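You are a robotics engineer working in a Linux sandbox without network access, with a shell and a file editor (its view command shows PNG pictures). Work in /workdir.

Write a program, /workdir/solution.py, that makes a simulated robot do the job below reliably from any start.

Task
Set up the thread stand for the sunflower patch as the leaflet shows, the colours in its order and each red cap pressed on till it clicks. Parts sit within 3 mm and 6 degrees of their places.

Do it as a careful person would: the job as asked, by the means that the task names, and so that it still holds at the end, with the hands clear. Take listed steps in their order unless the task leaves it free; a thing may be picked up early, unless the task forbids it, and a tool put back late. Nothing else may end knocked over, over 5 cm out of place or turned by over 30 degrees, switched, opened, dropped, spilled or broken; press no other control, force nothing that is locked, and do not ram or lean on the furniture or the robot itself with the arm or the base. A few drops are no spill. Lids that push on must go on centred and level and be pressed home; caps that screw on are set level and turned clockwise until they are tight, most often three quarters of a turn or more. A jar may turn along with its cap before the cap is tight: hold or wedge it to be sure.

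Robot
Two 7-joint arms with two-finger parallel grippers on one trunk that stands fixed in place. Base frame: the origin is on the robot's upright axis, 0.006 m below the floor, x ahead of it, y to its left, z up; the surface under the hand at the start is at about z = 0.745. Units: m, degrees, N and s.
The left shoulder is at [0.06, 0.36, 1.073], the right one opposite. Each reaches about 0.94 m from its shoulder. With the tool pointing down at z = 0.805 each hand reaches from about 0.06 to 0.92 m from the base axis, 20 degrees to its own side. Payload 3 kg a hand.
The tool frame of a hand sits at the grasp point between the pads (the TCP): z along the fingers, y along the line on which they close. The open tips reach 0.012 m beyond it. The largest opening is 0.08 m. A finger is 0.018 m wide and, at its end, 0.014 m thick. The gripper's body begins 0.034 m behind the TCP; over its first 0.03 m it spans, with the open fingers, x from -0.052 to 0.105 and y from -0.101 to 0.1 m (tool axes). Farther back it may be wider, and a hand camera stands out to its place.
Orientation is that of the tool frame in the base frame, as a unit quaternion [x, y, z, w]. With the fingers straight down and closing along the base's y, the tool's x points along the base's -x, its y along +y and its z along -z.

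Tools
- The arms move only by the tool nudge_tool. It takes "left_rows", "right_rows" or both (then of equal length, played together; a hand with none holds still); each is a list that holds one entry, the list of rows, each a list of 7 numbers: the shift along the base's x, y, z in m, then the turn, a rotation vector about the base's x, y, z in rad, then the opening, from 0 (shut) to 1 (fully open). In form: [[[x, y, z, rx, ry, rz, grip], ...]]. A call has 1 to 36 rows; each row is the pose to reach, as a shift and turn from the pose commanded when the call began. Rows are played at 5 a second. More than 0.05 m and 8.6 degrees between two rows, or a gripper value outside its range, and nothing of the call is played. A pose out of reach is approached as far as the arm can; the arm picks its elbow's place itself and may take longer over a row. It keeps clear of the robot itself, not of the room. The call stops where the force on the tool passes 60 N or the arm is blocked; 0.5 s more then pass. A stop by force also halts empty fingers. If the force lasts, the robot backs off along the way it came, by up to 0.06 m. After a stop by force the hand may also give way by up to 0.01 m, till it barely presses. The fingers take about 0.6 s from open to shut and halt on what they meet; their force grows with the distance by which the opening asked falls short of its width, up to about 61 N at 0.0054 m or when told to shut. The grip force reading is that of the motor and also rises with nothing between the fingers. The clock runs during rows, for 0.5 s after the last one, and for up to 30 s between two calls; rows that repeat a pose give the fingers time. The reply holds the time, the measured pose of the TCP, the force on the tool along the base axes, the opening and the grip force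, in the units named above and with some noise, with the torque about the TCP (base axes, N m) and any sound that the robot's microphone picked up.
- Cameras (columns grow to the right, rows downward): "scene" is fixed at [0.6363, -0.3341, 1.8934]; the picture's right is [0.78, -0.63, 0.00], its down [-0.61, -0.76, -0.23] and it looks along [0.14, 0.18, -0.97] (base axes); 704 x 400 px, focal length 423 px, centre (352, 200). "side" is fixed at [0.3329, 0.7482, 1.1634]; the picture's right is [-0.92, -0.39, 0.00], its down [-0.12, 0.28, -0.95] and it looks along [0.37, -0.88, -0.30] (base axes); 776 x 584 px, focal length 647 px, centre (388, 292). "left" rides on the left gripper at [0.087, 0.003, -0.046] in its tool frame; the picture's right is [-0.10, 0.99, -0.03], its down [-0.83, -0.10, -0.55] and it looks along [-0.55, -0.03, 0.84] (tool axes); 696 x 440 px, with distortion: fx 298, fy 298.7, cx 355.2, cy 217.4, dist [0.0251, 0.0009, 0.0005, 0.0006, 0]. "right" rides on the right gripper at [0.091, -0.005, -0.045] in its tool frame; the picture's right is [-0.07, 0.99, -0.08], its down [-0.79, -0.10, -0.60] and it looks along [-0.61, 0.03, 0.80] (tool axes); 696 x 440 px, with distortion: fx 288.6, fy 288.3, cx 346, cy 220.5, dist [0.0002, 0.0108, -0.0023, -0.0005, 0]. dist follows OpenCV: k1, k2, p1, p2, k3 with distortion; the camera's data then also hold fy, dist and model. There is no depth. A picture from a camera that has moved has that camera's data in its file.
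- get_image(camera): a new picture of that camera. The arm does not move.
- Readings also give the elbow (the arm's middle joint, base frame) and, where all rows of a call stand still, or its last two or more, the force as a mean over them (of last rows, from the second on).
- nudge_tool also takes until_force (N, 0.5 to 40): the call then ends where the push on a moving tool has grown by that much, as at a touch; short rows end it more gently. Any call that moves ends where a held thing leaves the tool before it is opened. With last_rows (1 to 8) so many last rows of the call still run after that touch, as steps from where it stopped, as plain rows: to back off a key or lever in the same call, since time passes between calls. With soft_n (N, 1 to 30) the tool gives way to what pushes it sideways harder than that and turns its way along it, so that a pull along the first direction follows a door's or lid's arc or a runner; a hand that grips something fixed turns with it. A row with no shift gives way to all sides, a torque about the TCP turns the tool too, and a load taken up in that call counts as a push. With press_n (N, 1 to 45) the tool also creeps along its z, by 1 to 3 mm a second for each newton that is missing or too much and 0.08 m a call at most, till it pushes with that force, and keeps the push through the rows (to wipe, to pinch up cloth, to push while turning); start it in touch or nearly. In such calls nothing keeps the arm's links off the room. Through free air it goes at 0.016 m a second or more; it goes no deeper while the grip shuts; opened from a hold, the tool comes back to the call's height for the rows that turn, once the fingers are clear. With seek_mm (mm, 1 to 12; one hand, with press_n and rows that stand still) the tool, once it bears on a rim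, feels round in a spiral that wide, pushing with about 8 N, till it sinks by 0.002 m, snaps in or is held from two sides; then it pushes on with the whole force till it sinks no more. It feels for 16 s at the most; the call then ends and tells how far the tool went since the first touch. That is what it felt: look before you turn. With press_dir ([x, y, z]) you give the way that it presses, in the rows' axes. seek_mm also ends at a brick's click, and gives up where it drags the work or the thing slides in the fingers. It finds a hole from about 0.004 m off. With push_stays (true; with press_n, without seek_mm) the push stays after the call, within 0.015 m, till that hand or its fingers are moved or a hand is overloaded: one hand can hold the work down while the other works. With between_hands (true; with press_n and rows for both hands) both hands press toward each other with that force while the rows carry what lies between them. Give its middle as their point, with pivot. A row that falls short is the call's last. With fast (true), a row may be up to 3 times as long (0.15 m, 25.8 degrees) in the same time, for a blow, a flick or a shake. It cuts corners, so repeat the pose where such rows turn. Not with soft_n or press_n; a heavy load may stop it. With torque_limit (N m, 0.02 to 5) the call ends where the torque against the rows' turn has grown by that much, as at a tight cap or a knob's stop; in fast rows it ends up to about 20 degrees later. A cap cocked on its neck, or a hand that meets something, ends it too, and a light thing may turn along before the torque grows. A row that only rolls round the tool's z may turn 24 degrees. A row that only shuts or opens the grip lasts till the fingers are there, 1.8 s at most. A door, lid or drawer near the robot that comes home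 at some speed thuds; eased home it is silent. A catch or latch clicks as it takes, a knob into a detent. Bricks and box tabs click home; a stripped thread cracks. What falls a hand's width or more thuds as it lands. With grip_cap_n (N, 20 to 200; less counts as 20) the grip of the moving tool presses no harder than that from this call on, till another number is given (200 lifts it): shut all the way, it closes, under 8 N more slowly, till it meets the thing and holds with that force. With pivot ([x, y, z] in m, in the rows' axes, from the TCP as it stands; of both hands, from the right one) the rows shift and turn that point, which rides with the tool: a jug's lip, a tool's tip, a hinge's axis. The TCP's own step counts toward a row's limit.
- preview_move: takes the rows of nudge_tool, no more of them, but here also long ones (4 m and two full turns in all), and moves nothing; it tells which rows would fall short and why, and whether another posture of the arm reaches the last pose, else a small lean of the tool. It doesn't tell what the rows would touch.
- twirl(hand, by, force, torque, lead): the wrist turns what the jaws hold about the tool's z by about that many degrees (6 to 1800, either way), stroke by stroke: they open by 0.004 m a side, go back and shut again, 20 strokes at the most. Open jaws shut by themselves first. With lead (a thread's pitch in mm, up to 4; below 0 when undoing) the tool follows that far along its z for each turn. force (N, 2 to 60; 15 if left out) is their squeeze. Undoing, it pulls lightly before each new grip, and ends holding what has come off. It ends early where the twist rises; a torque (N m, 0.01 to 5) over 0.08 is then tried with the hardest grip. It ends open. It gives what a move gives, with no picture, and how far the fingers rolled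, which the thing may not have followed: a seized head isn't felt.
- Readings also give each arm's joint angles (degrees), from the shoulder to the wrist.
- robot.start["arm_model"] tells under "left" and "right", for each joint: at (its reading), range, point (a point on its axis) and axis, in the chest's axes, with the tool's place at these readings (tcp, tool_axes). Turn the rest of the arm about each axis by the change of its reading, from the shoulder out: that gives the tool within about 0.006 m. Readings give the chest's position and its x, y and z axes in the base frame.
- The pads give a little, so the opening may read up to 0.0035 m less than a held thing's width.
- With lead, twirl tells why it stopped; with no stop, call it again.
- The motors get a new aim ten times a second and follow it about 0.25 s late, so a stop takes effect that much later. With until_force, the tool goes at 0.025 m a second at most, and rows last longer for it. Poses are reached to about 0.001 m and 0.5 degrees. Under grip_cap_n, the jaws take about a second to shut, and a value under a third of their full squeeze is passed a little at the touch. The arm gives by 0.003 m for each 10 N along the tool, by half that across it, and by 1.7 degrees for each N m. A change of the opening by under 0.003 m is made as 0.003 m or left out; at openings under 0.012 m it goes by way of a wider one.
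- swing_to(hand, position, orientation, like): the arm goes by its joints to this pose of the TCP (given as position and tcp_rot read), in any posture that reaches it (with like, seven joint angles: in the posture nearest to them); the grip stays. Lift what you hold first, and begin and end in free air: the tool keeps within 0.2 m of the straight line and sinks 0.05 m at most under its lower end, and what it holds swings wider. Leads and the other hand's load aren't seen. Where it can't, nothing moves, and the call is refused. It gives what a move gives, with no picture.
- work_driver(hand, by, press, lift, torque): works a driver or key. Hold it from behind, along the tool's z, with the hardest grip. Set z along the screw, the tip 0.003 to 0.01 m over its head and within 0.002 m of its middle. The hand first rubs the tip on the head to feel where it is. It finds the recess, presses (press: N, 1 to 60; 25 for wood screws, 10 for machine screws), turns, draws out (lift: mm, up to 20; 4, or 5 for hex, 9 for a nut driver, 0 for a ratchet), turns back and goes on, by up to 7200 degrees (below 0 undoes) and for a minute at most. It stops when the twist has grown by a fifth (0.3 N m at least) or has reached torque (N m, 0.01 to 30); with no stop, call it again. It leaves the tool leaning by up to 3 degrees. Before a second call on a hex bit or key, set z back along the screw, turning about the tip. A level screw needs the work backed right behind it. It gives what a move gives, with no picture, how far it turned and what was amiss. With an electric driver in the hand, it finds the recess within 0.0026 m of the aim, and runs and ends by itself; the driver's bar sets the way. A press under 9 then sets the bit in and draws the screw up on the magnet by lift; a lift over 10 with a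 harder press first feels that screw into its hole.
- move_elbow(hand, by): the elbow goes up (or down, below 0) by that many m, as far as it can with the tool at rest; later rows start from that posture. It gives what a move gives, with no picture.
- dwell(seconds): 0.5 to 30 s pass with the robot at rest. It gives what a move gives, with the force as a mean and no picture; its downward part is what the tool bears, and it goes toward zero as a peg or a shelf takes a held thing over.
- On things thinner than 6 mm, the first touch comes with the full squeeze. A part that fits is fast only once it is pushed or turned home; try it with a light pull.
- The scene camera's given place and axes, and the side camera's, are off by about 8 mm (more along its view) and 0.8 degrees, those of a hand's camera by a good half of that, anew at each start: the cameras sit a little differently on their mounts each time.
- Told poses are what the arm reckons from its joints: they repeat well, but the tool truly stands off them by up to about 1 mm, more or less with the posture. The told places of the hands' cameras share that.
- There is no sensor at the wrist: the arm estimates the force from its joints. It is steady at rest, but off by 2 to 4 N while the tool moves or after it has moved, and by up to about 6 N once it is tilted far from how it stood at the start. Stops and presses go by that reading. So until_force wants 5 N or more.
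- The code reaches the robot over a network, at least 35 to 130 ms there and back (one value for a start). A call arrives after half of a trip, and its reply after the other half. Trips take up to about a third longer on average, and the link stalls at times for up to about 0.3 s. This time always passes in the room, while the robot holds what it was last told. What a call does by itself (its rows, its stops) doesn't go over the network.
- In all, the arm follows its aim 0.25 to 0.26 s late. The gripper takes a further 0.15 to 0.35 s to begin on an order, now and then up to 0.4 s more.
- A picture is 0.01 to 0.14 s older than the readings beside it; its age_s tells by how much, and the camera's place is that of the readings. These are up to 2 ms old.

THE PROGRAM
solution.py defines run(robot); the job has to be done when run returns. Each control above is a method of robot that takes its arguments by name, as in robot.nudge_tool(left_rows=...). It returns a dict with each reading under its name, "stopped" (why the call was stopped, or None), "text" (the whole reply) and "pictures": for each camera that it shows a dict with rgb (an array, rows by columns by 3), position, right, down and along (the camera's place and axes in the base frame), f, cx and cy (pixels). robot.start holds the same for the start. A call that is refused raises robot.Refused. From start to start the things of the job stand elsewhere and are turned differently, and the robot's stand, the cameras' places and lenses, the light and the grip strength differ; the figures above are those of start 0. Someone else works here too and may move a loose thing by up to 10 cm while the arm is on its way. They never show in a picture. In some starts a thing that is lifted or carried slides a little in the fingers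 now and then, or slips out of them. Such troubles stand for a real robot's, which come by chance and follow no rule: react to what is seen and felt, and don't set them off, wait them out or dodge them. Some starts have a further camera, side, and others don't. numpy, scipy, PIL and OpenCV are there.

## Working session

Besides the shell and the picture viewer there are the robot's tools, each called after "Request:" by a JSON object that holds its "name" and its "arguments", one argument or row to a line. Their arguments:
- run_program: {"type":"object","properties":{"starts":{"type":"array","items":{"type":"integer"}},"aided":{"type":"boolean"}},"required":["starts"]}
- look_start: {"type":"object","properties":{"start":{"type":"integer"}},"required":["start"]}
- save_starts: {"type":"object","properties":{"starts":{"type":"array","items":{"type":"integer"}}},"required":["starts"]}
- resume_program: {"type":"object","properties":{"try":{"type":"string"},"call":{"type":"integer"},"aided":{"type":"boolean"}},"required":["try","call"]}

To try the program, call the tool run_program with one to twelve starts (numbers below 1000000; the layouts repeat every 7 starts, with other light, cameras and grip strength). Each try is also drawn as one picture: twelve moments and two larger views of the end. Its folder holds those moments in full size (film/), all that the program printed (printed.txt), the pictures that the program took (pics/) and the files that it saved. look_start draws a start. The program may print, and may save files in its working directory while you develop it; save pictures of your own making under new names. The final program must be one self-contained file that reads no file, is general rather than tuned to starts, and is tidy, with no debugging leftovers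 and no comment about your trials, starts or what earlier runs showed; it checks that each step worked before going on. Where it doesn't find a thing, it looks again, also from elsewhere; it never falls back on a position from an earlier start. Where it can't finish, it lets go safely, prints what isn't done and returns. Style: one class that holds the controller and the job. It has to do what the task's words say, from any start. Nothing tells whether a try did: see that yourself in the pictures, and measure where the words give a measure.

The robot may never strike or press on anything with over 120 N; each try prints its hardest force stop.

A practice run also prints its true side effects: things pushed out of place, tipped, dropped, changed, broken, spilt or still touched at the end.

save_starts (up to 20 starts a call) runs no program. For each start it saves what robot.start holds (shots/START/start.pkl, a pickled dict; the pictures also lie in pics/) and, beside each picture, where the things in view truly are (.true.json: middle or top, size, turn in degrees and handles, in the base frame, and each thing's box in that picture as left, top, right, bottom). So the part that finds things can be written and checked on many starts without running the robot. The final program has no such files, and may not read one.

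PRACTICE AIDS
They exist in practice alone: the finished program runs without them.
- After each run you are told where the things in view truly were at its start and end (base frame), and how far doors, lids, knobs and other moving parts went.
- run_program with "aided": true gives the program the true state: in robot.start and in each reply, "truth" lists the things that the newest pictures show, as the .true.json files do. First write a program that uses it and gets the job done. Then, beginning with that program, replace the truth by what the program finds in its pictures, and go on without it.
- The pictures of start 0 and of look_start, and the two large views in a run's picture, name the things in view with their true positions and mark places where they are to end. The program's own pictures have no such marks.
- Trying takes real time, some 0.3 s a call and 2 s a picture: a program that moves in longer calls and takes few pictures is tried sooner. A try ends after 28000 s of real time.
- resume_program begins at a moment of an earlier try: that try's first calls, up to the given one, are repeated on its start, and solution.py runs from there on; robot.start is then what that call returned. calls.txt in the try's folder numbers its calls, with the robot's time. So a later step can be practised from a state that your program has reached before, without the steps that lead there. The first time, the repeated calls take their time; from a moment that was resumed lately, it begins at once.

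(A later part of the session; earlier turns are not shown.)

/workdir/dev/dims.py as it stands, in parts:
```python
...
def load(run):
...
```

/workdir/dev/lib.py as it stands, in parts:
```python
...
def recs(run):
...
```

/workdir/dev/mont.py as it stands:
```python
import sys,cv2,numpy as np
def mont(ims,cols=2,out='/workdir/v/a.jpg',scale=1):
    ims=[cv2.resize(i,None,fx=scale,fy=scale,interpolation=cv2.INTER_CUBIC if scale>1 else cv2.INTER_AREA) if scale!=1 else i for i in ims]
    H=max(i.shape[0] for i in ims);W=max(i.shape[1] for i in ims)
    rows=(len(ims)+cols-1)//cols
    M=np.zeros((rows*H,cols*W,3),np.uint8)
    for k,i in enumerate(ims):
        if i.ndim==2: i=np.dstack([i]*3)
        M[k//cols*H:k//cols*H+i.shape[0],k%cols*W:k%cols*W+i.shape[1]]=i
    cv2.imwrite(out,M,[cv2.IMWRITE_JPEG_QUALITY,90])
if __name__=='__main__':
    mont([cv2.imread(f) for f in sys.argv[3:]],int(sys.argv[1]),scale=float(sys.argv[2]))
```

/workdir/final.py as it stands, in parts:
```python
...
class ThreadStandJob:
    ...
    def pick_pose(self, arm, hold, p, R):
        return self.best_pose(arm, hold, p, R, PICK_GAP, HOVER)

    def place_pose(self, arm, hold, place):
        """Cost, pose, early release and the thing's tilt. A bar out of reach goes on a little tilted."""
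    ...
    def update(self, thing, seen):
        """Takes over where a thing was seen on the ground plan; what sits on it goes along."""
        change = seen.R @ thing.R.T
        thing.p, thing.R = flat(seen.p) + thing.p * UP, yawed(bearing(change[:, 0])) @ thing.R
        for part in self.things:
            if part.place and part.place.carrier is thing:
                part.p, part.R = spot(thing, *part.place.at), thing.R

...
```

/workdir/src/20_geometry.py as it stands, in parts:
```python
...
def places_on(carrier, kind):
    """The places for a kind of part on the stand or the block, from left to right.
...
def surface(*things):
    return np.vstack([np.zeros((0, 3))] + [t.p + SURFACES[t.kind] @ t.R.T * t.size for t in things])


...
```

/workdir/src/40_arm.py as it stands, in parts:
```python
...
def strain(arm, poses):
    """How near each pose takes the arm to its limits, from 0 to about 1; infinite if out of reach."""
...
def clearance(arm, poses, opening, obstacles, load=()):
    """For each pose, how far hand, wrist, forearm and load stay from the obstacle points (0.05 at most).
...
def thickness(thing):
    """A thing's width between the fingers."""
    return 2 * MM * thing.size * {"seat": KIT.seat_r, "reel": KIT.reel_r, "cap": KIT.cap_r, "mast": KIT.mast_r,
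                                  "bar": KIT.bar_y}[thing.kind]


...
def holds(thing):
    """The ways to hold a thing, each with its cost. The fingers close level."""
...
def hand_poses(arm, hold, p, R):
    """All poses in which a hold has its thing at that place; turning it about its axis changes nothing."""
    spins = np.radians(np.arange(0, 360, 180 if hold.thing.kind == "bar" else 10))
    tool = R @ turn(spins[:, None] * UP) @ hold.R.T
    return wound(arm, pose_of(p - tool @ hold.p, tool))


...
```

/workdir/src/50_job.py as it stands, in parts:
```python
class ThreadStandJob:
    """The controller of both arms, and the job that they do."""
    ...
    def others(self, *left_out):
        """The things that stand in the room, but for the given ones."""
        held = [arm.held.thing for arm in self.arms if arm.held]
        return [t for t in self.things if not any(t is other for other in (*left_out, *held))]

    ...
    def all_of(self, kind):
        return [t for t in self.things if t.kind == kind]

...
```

```bash
cd /workdir && cat > dev/replan.py <<'E'
import sys; sys.path.insert(0,'dev')
from lib import *
def job_of(r,start):
    d=pickle.load(open(f'/workdir/shots/{start}/start.pkl','rb'))
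    job=ThreadStandJob(SimpleNamespace(start=d)); vars(job).update(r.state); return job
if __name__=='__main__':
    R=recs('006_start2'); job=job_of(R[-1],2)
    for t in job.things: print(t.kind,t.p,getattr(t,'colour',''),t.place and t.place.at)
    for i,col in((2,'blue'),(3,'yellow')):
        t=[t for t in job.all_of('reel') if t.colour==col][0]; place=places_on(job.stand,'reel')[i]
        for arm in job.arms:
            for h,c in holds(t):
                poses=hand_poses(arm,h,t.p,t.R); s=strain(arm,poses); ok=np.isfinite(s)
                obs=surface(*job.others(t))
                cl=clearance(arm,poses[ok],thickness(t)+.01,obs)
                print(col,arm.hand,round(poses[0,4]),job.pick_pose(arm,h,t.p,t.R)[0],job.place_pose(arm,h,place).cost,[(int(p[3]),round(c*1000)) for p,c in zip(poses[ok],cl)])
E
OMP_NUM_THREADS=1 python3 dev/replan.py; python3 dev/mont.py 2 0.9 shots/2/pics/000_scene.png shots/2/pics/000_left.png; ls shots/2/pics
```

```text
stand [ 0.7818 -0.0913  0.7363]  None
block [ 0.8482 -0.4407  0.7363]  None
reel [ 0.7849 -0.0548  0.7649] brown (-30.0, -22.0, 29.0)
reel [ 0.8237 -0.0102  0.7649] green (-90.0, -22.0, 29.0)
reel [0.8781 0.0914 0.7363] blue None
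reel [0.7941 0.3146 0.7363] purple None
reel [0.9239 0.1981 0.7363] yellow None
reel [0.893  0.2741 0.7363] pink None
seat [ 0.7849 -0.0548  0.7541]  (-30.0, -22.0, 18.0)
seat [ 0.7071 -0.144   0.7541]  (90.0, -22.0, 18.0)
seat [ 0.746  -0.0994  0.7541]  (30.0, -22.0, 18.0)
seat [ 0.8237 -0.0102  0.7541]  (-90.0, -22.0, 18.0)
cap [ 0.634  -0.3076  0.7363]  None
cap [ 0.7599 -0.2677  0.7363]  None
cap [ 0.8391 -0.2939  0.7363]  None
cap [ 0.715  -0.4912  0.7363]  None
bar [ 0.6236 -0.133   0.7363]  None
mast [ 0.8477 -0.4703  0.7442]  (-30.0, 0, 8.0)
mast [ 0.8487 -0.4112  0.7442]  (30.0, 0, 8.0)
leaflet [ 1.0469 -0.0317  0.7363]  None
blue left 35 inf 1.2743152945238203 [(-49, 0), (-39, 0), (-29, 0), (-19, 0), (-9, 0), (0, 0), (10, 0), (20, 0)]
blue left 28 inf 1.1167770106810044 [(-39, 1), (-29, 0), (-19, 0), (-9, 0), (0, 0), (10, 0)]
blue left 20 inf 0.536561864009464 []
blue left 10 inf 0.8152737385306849 []
blue left 0 inf inf []
blue right 35 inf 1.332801780602299 []
blue right 28 inf 1.0592563649476812 []
blue right 20 inf 0.46687054928372435 []
blue right 10 inf 0.3211901194507827 []
blue right 0 inf 0.3189647229660442 []
yellow left 35 inf 0.26308221505432056 [(-34, 0), (-24, 0), (-14, 0), (-4, 0), (5, 0), (15, 3)]
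yellow left 28 inf 0.28052697672331595 []
yellow left 20 inf 0.29734505051777016 []
yellow left 10 inf 0.40603820761982734 []
yellow left 0 inf inf []
yellow right 35 inf 0.2891917956209808 []
yellow right 28 inf 0.2711052911727586 []
yellow right 20 inf 0.2871764416836661 []
yellow right 10 inf 0.290566373640611 []
yellow right 0 inf 0.2883409771558725 []
000_left.json
000_left.png
000_left.true.json
000_right.json
000_right.png
000_right.true.json
000_scene.json
000_scene.png
000_scene.true.json
000_side.json
000_side.png
000_side.true.json
```

View /workdir/v/a.jpg

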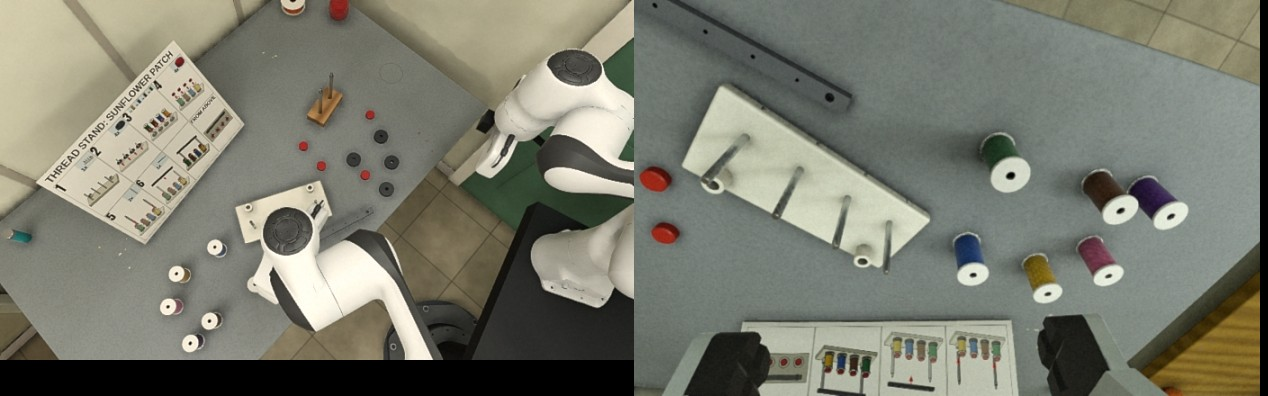

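```bash
cd /workdir && for r in 006_start1 006_start3; do grep -B2 -A1 press_n runs/$r/log.txt | grep -v '^--' | sed -e "s/'press_dir': \[0, 0, -1\]//; s/q\[[^]]*\]//; s/n=7 d=\[0. 0. 0.\]//" | cut -c1-210; done; sed -n '/#14[0-9] /,/#156 /p' runs/005_start0/log.txt | sed -e "s/q\[[^]]*\]//" | cut -c1-200 | head -30
```

```text
  #134 nudge l t=284.7 n=10 d=[ -0.   -0.  -14.6] {'until_force': 9} -> [0.7457, 0.2699, 0.8367] F[3.5, -1.7, 7.5] w0.026/37.1   
[31] down 2.2004 of 9.6728 early 0.0000 [ 0.4483 -0.2116]
  #135 nudge l t=286.7  {'press_n': 25, } -> [0.7462, 0.2698, 0.8357] F[1.5, 0.6, 23.8] w0.026/37.1   ['heard: snap']
[31] pressed True [ 0.9483 -0.3116  1.2004]
  #152 nudge l t=316.0 n=10 d=[  0.1   0.1 -14.6] {'until_force': 9} -> [0.7453, 0.2112, 0.8365] F[3.1, -2.0, 7.7] w0.026/36.8   
[33] down 2.6238 of 9.6728 early 0.0000 [0.8861 0.3031]
  #153 nudge l t=318.0  {'press_n': 25, } -> [0.7457, 0.211, 0.8363] F[-1.7, -0.6, 24.7] w0.026/37.1   
  #154 nudge l t=319.9  {'press_n': 35, } -> [0.7457, 0.2114, 0.8352] F[-6.6, 2.7, 33.5] w0.026/37.4   ['heard: snap']
[33] pressed True [1.2861 0.5031 1.3238]
  #166 nudge l t=341.6 n=10 d=[  0.1   0.  -14.7] {'until_force': 9} -> [0.7465, 0.1533, 0.837] F[5.7, -2.7, 7.0] w0.026/37.2   
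[34] down 2.5864 of 9.6728 early 0.0000 [ 0.5887 -0.3913]
  #167 nudge l t=343.6  {'press_n': 25, } -> [0.7469, 0.1531, 0.8369] F[-0.1, -0.1, 26.1] w0.026/37.0   
  #168 nudge l t=345.5  {'press_n': 35, } -> [0.747, 0.1532, 0.8368] F[-2.4, 0.9, 34.3] w0.026/37.0   
  #169 nudge l t=347.5  {'press_n': 45, } -> [0.7468, 0.1536, 0.8356] F[-6.0, 3.1, 46.1] w0.026/36.9   ['heard: snap']
[34] pressed True [ 0.8887 -0.0913  1.1864]
  #182 nudge r t=373.6 n=10 d=[  0.    0.  -14.6] {'until_force': 9} -> [0.746, 0.0956, 0.8368] F[0.4, -2.9, 1.8] w0.026/36.3   
[35] down 2.4330 of 9.6728 early 0.0000 [0.6282 0.0576]
  #183 nudge r t=375.5  {'press_n': 25, } -> [0.7459, 0.0953, 0.8357] F[-8.1, -10.4, 24.7] w0.026/37.0   ['heard: snap']
[35] pressed True [ 0.5282 -0.2424  1.333 ]
  #131 nudge r t=295.3 n=10 d=[  0.    0.  -14.9] {'until_force': 9} -> [0.7601, -0.0231, 0.8447] F[3.3, 3.0, 5.5] w0.027/36.5   
[30] down 1.5070 of 9.9369 early 0.0000 [0.3895 0.2654]
  #132 nudge r t=297.3  {'press_n': 25, } -> [0.7604, -0.0228, 0.8436] F[-3.6, -1.0, 25.1] w0.027/36.4   ['heard: snap']
[30] pressed True [0.6895 0.5654 0.407 ]
  #144 nudge r t=320.7 n=10 d=[  0.2  -0.  -15. ] {'until_force': 9} -> [0.7768, -0.0804, 0.8455] F[4.2, 0.9, 6.8] w0.027/36.7   
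[31] down 2.7157 of 9.9369 early 0.0000 [0.9483 0.1197]
  #145 nudge r t=322.7  {'press_n': 25, } -> [0.7772, -0.0802, 0.8437] F[-2.7, -1.8, 24.7] w0.027/32.2   ['heard: snap']
[31] pressed True [1.3483 0.3197 0.9157]
  #157 nudge r t=346.6 n=10 d=[ -0.  -0. -15.] {'until_force': 9} -> [0.7945, -0.1371, 0.8449] F[4.0, -0.1, 4.4] w0.027/36.5   
[32] down 2.1240 of 9.9369 early 0.0000 [0.7518 0.2865]
  #158 nudge r t=348.6  {'press_n': 25, } -> [0.795, -0.1372, 0.8434] F[-3.4, -2.4, 24.1] w0.027/32.2   ['heard: snap']
[32] pressed True [1.2518 0.1865 0.624 ]
  #170 nudge r t=372.9 n=10 d=[  0.   0. -15.] {'until_force': 9} -> [0.8126, -0.1944, 0.8443] F[0.6, 1.1, 4.1] w0.0266/36.3   
[33] down 1.7245 of 9.9369 early 0.0000 [0.7866 0.2808]
  #171 nudge r t=374.9  {'press_n': 25, } -> [0.8125, -0.1945, 0.8431] F[-3.2, 0.2, 24.8] w0.0266/36.3   ['heard: snap']
[33] pressed True [0.6866 0.1808 0.5245]
  #140 nudge l t=340.2 n=30 d=[  0.    0.1 -75.9] {'until_force': 9} -> [0.7363, -0.1215, 0.8906] F[1.0, -0.1, -0.5] w0.0363/34.7  stopped in row 9 (left hand): the force on the tool changed by as muc
[35] down reel 71.1286 of 69.9916 early 0.0000 [ 0.5135 -0.9646]
  #141 nudge l t=341.7 n=4 d=[-0.5  1.  20.9]  -> [0.7355, -0.1196, 0.911] F[1.5, 0.4, -2.6] w0.0363/35.1   
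  #142 look left
[35] hold reel [-0.2265  0.115  -1.1884] [-0.0368  0.0485 -0.0289] 0.7495 0.8279
[35] measure stand [-0.195  -0.1151  0.9567] -122.7069 0.9251 0.3775
  #143 nudge l t=343.0 n=3 d=[  0.4  -1.2 -16. ]  -> [0.736, -0.1205, 0.8955] F[1.1, -0.2, -0.3] w0.0363/35.3   
[35] above [0.149  0.2795 0.4961]
  #144 nudge l t=345.3 n=30 d=[ -0.1  -0.1 -76.2] {'until_force': 9} -> [0.7355, -0.1211, 0.8905] F[0.0, -0.5, 0.2] w0.0363/34.6  stopped in row 8 (left hand): the force on the tool changed by as much
[35] down reel 69.4877 of 69.9916 early 0.0000 [-0.351  -0.3205]
  #145 nudge l t=346.9 n=4 d=[ 0.4  0.3 22.5]  -> [0.7362, -0.1205, 0.9132] F[1.1, -1.3, -2.6] w0.0363/34.8   
  #146 look left
[35] hold reel [-0.013   0.0265 -0.1159] [-0.0126  0.0056 -0.0091] 0.7633 0.8279
[35] measure stand [ 0.0851 -0.1414  0.8511] -122.6916 0.8947 0.3753
  #147 nudge l t=348.5 n=4 d=[ -0.2  -0.5 -18.2]  -> [0.7359, -0.1211, 0.8948] F[0.9, -0.2, -1.6] w0.0363/34.1   
[35] above [-0.0772 -0.1139 -0.2069]
  #148 nudge l t=350.8 n=30 d=[  0.    0.1 -75.9] {'until_force': 9} -> [0.7364, -0.1208, 0.8903] F[1.1, -1.0, 0.7] w0.0363/34.5  stopped in row 8 (left hand): the force on the tool changed by as much
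[35] down reel 69.2847 of 69.9916 early 0.0000 [0.4228 0.1861]
  #149 nudge l t=352.2 n=4 d=[-0.4 -0.2 22.7]  -> [0.736, -0.1214, 0.9127] F[0.6, -0.7, -2.7] w0.0361/34.4   
  #150 nudge l t=353.5 n=2 d=[0. 0. 0.]  -> [0.7361, -0.1214, 0.9125] F[0.6, -0.2, -1.9] w0.0441/0.1   
  #151 nudge l t=355.3 n=6 d=[ 0.  0. 50.]  -> [0.7358, -0.1208, 0.963] F[1.9, -0.8, -1.7] w0.0441/0.2   
  #152 look left
[35] placed reel [ 0.1391 -1.2563  1.1148] 1.2040 0.1180 0.8922
[36] plan cap 0 right 1.5132 [  0.7965  -0.2586   0.7631 -85.4967  28.       0.    ]
  #153 nudge l t=360.5 n=21 d=[-286.   601.2   83.6]  -> [0.4491, 0.48, 1.0463] F[1.1, -0.4, -0.2] w0.0441/0.0   
  #154 nudge r t=365.2 n=18 d=[ 346.5  221.4 -223.2]  -> [0.796, -0.2584, 0.8227] F[1.7, -1.0, 2.0] w0.0353/0.0   
  #155 look right
[36] measure cap [ 0.5292 -0.3623  0.1318] 74.5033 0.7097 1.0000
  #156 nudge r t=369.3 n=17 d=[  0.6  -0.4 -59.9] {'until_force': 9} -> [0.7968, -0.2588, 0.7632] F[-0.3, -0.9, 0.3] w0.0353/0.0   
```

```bash
cd /workdir && cp solution.py dev/solution_006.py && cat > solution.py <<'E'
import numpy as np
def run(robot):
    def go(d,g,n,**k):
        rows=[[*(np.array(d)*(i+1)/n/1000),0,0,0,g/80] for i in range(n)]
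        r=robot.nudge_tool(left_rows=[rows],**k)
        print(d,g,k,r['left_position'],r['left_contact_force'],r['left_gripper_width'],r['stopped'],[l for l in r['text'].split('\n') if 'heard' in l]); return r
    print(robot.start['left_position'],robot.start['left_tcp_rot'],list(robot.start))
    go([0,0,0],33,2); go([0,0,25],33,3); go([0,0,0],0,2); robot.get_image(camera='left')
    go([0,0,-25],0,20,until_force=6); robot.get_image(camera='left')
    for f in (10,15,20,25,30,35,40,45):
        r=go([0,0,0],0,7,press_n=f,press_dir=[0,0,-1])
        if 'snap' in r['text']: break
    robot.get_image(camera='left')
    r=go([0,0,0],0,7,press_n=45,press_dir=[0,0,-1])
    for i in range(3): go([0,0,-1],0,2)
    go([0,0,5],0,2);go([0,0,5],0,2);go([0,0,25],0,3)
    robot.get_image(camera='left')
E
```

```text
(no output)
```

Request:
{"name": "resume_program", "arguments": {
  "try": "006_start1",
  "call": 166
}}

```text
start 1: the program ran to its end; ended at 370 s after 22 calls; force stops 0; side effects: the hand isn't clear of stand cap; picture: runs/007_start1/film.png
truly, at the start (base frame, m): thread stand base middle [0.768, 0.183, 0.78], turned -90.0 degrees; reel seat middle [0.584, 0.03, 0.736], turned -120.0 degrees; brown embroidery reel middle [0.716, 0.482, 0.761], turned -110.0 degrees; reel seat middle [0.626, -0.179, 0.736], turned -88.0 degrees; yellow embroidery reel middle [0.829, 0.418, 0.761], turned -65.0 degrees; reel seat middle [0.625, -0.058, 0.736], turned -65.0 degrees; green embroidery reel middle [0.594, 0.378, 0.761], turned -111.0 degrees; reel seat middle [0.72, -0.228, 0.736], turned -108.0 degrees; blue embroidery reel middle [0.717, 0.367, 0.761], turned -78.0 degrees; guide mast middle [0.856, -0.101, 0.814], turned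 22.0 degrees; guide mast middle [0.876, -0.156, 0.814], turned 102.0 degrees; thread guide bar middle [0.59, 0.205, 0.737], turned -85.0 degrees; reel cap middle [0.737, -0.048, 0.737], turned -125.0 degrees; reel cap middle [0.742, 0.005, 0.737], turned -75.0 degrees; reel cap middle [0.796, -0.058, 0.737], turned -36.0 degrees; reel cap middle [0.785, -0.192, 0.737], turned -71.0 degrees
truly, at the end (base frame, m): thread stand base middle [0.768, 0.183, 0.78], turned -90.0 degrees; reel seat middle [0.746, 0.27, 0.754], turned -132.0 degrees; brown embroidery reel middle [0.746, 0.27, 0.789], turned -159.0 degrees; reel seat middle [0.747, 0.154, 0.754], turned -63.0 degrees; yellow embroidery reel middle [0.746, 0.212, 0.789], turned -40.0 degrees; reel seat middle [0.746, 0.212, 0.754], turned -50.0 degrees; green embroidery reel middle [0.747, 0.154, 0.789], turned -92.0 degrees; reel seat middle [0.746, 0.096, 0.754], turned -79.0 degrees; blue embroidery reel middle [0.747, 0.095, 0.789], turned -95.0 degrees; guide mast middle [0.856, -0.101, 0.814], turned 22.0 degrees; guide mast middle [0.876, -0.156, 0.814], turned 102.0 degrees; thread guide bar middle [0.59, 0.205, 0.737], turned -85.0 degrees; reel cap middle [0.746, 0.211, 0.826], turned -94.0 degrees; reel cap middle [0.746, 0.27, 0.826], turned -60.0 degrees; reel cap middle [0.747, 0.153, 0.826], turned -30.0 degrees; reel cap middle [0.785, -0.192, 0.737], turned -71.0 degrees
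[0.7466, 0.1533, 0.837] [0.97, -0.003, 0.244, -0.002] ['stopped', 'text', 'time_s', 'left_position', 'left_tcp_rot', 'left_contact_force', 'left_wrist_torque', 'left_gripper_width', 'left_grasp_force', 'left_joint angles', 'left_elbow', 'right_position', 'right_tcp_rot', 'right_contact_force', 'right_wrist_torque', 'right_gripper_width', 'right_grasp_force', 'right_joint angles', 'right_elbow', "left joints allow a turn about the tool's z of", 'chest position', 'chest axes', 'pictures', 'arm_model']
[0, 0, 0] 33 {} [0.7466, 0.1533, 0.837] [2.8, -3.7, 1.7] 0.033 None []
[0, 0, 25] 33 {} [0.7454, 0.1534, 0.8585] [2.8, -4.2, 0.3] 0.033 None []
[0, 0, 0] 0 {} [0.7455, 0.1535, 0.8586] [2.7, -4.2, 0.4] 0.0 None []
[0, 0, -25] 0 {'until_force': 6} [0.7458, 0.1537, 0.8484] [1.9, -3.5, 2.5] 0.0 stopped in row 10 (left hand): the force on the tool changed by as much as was asked; the commanded pose now lies on the row's line, as far along as the tool got []
[0, 0, 0] 0 {'press_n': 10, 'press_dir': [0, 0, -1]} [0.7462, 0.1536, 0.8482] [0.2, -2.4, 9.2] 0.0 None []
[0, 0, 0] 0 {'press_n': 15, 'press_dir': [0, 0, -1]} [0.7463, 0.1537, 0.848] [-1.8, -1.2, 15.7] 0.0 None []
[0, 0, 0] 0 {'press_n': 20, 'press_dir': [0, 0, -1]} [0.7463, 0.1537, 0.848] [-2.7, -0.5, 19.4] 0.0 None []
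[0, 0, 0] 0 {'press_n': 25, 'press_dir': [0, 0, -1]} [0.7463, 0.1537, 0.8479] [-2.5, 1.1, 24.4] 0.0 None []
[0, 0, 0] 0 {'press_n': 30, 'press_dir': [0, 0, -1]} [0.7463, 0.1539, 0.8478] [-3.9, 2.1, 29.6] 0.0 None []
[0, 0, 0] 0 {'press_n': 35, 'press_dir': [0, 0, -1]} [0.7462, 0.1539, 0.8477] [-5.3, 3.1, 34.8] 0.0 None []
[0, 0, 0] 0 {'press_n': 40, 'press_dir': [0, 0, -1]} [0.7461, 0.1541, 0.8467] [-8.3, 3.5, 39.9] 0.0 None ['heard: snap']
[0, 0, 0] 0 {'press_n': 45, 'press_dir': [0, 0, -1]} [0.746, 0.1541, 0.8467] [-7.6, 5.0, 44.9] 0.0 None []
[0, 0, -1] 0 {} [0.746, 0.1541, 0.8467] [-10.0, 4.7, 46.8] 0.0 None []
[0, 0, -1] 0 {} [0.746, 0.1541, 0.8466] [-8.7, 5.7, 48.4] 0.0 None []
[0, 0, -1] 0 {} [0.746, 0.1541, 0.8466] [-10.9, 5.2, 50.3] 0.0 None []
[0, 0, 5] 0 {} [0.7461, 0.1541, 0.8467] [-8.7, 3.8, 41.8] 0.0 None []
[0, 0, 5] 0 {} [0.7461, 0.1541, 0.8467] [-6.3, 2.1, 33.2] 0.0 None []
[0, 0, 25] 0 {} [0.7456, 0.1533, 0.8536] [3.2, -3.1, 1.2] 0.0 None []
```

```bash
cd /workdir && sed -n '/#169 /,/#176 /p' runs/006_start1/log.txt | sed -e "s/q\[[^]]*\]//" | cut -c1-200; sed -n '/#135 /,/#143 /p' runs/006_start1/log.txt | sed -e "s/q\[[^]]*\]//" | cut -c1-200; sed -n '169,171p' runs/006_start1/calls.txt | cut -c1-300;  python3 dev/mont.py 2 0.9 $(ls runs/007_start1/pics/*left.png | tail -4)
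```

```text
  #169 nudge l t=347.5 n=7 d=[0. 0. 0.] {'press_n': 45, 'press_dir': [0, 0, -1]} -> [0.7468, 0.1536, 0.8356] F[-6.0, 3.1, 46.1] w0.026/36.9   ['heard: snap']
[34] pressed True [ 0.8887 -0.0913  1.1864]
  #170 nudge l t=349.5 n=2 d=[0. 0. 0.]  -> [0.7467, 0.1536, 0.8355] F[2.9, -3.6, 1.8] w0.032/0.1   
  #171 nudge l t=351.0 n=5 d=[ 0.  0. 50.]  -> [0.7455, 0.1533, 0.8605] F[0.6, -2.4, 2.0] w0.032/0.1   
  #172 look left
[34] placed cap [ 0.8032 -0.017   2.644 ] 0.0338 0.9839 1.0000
[34] plan cap 90.0000 right 1.1971 [ 0.7851 -0.1913  0.7471 -9.4934 28.      0.    ] 
  #173 nudge l t=355.0 n=15 d=[-295.5  326.7  169.8]  -> [0.4503, 0.4806, 1.0295] F[-0.3, -2.7, 1.7] w0.032/0.1   
  #174 nudge r t=358.8 n=15 d=[ 335.2  288.7 -223.1]  -> [0.7844, -0.1909, 0.8065] F[-1.4, -3.0, -1.3] w0.0369/0.1   
  #175 look right
[34] measure cap [-0.522  -0.3734  0.2227] 0.8226 1.0000
  #176 nudge r t=362.0 n=13 d=[ -0.4  -0.4 -59.9] {'until_force': 9} -> [0.7843, -0.1915, 0.747] F[-0.9, -2.3, 0.6] w0.0369/0.0   
  #135 nudge l t=286.7 n=7 d=[0. 0. 0.] {'press_n': 25, 'press_dir': [0, 0, -1]} -> [0.7462, 0.2698, 0.8357] F[1.5, 0.6, 23.8] w0.026/37.1   ['heard: snap']
[31] pressed True [ 0.9483 -0.3116  1.2004]
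  #136 nudge l t=288.7 n=2 d=[0. 0. 0.]  -> [0.7461, 0.2698, 0.8356] F[2.4, -0.9, 2.0] w0.032/0.1   
  #137 nudge l t=290.2 n=5 d=[ 0.  0. 50.]  -> [0.745, 0.2707, 0.8732] F[2.0, -3.7, 0.3] w0.032/0.0   
  #138 look left
[31] placed cap [ 0.5676 -0.117   2.3847] 0.0458 1.0000 1.0000
[32] plan cap -30.0000 left 0.9543 [  0.7372  -0.0474   0.7471 -10.8565  28.       0.    ] 
  #139 nudge l t=294.7 n=14 d=[  -7.8 -318.1  -66.1]  -> [0.7377, -0.0484, 0.8074] F[1.0, -2.8, 1.5] w0.0361/0.1   
  #140 look left
[32] measure cap [-0.2088  0.3086  0.3734] 0.8871 1.0000
  #141 nudge l t=298.2 n=14 d=[ -0.8   1.3 -60.3] {'until_force': 9} -> [0.7363, -0.047, 0.7466] F[2.1, -4.4, 1.0] w0.0361/0.0   
  #142 nudge l t=299.5 n=2 d=[0. 0. 0.] {'grip_cap_n': 40} -> [0.7362, -0.047, 0.7466] F[2.2, -4.4, 1.2] w0.026/37.1   
[32] gripped cap 26.0000 26.5034 [-0.7478  0.107  -0.535 ]
  #143 nudge l t=300.9 n=4 d=[ 0.  0. 20.]  -> [0.7365, -0.0465, 0.7667] F[0.7, -2.9, 0.8] w0.026/36.6   
169 347.5 s nudge_tool
170 349.5 s nudge_tool
171 351.0 s nudge_tool
```

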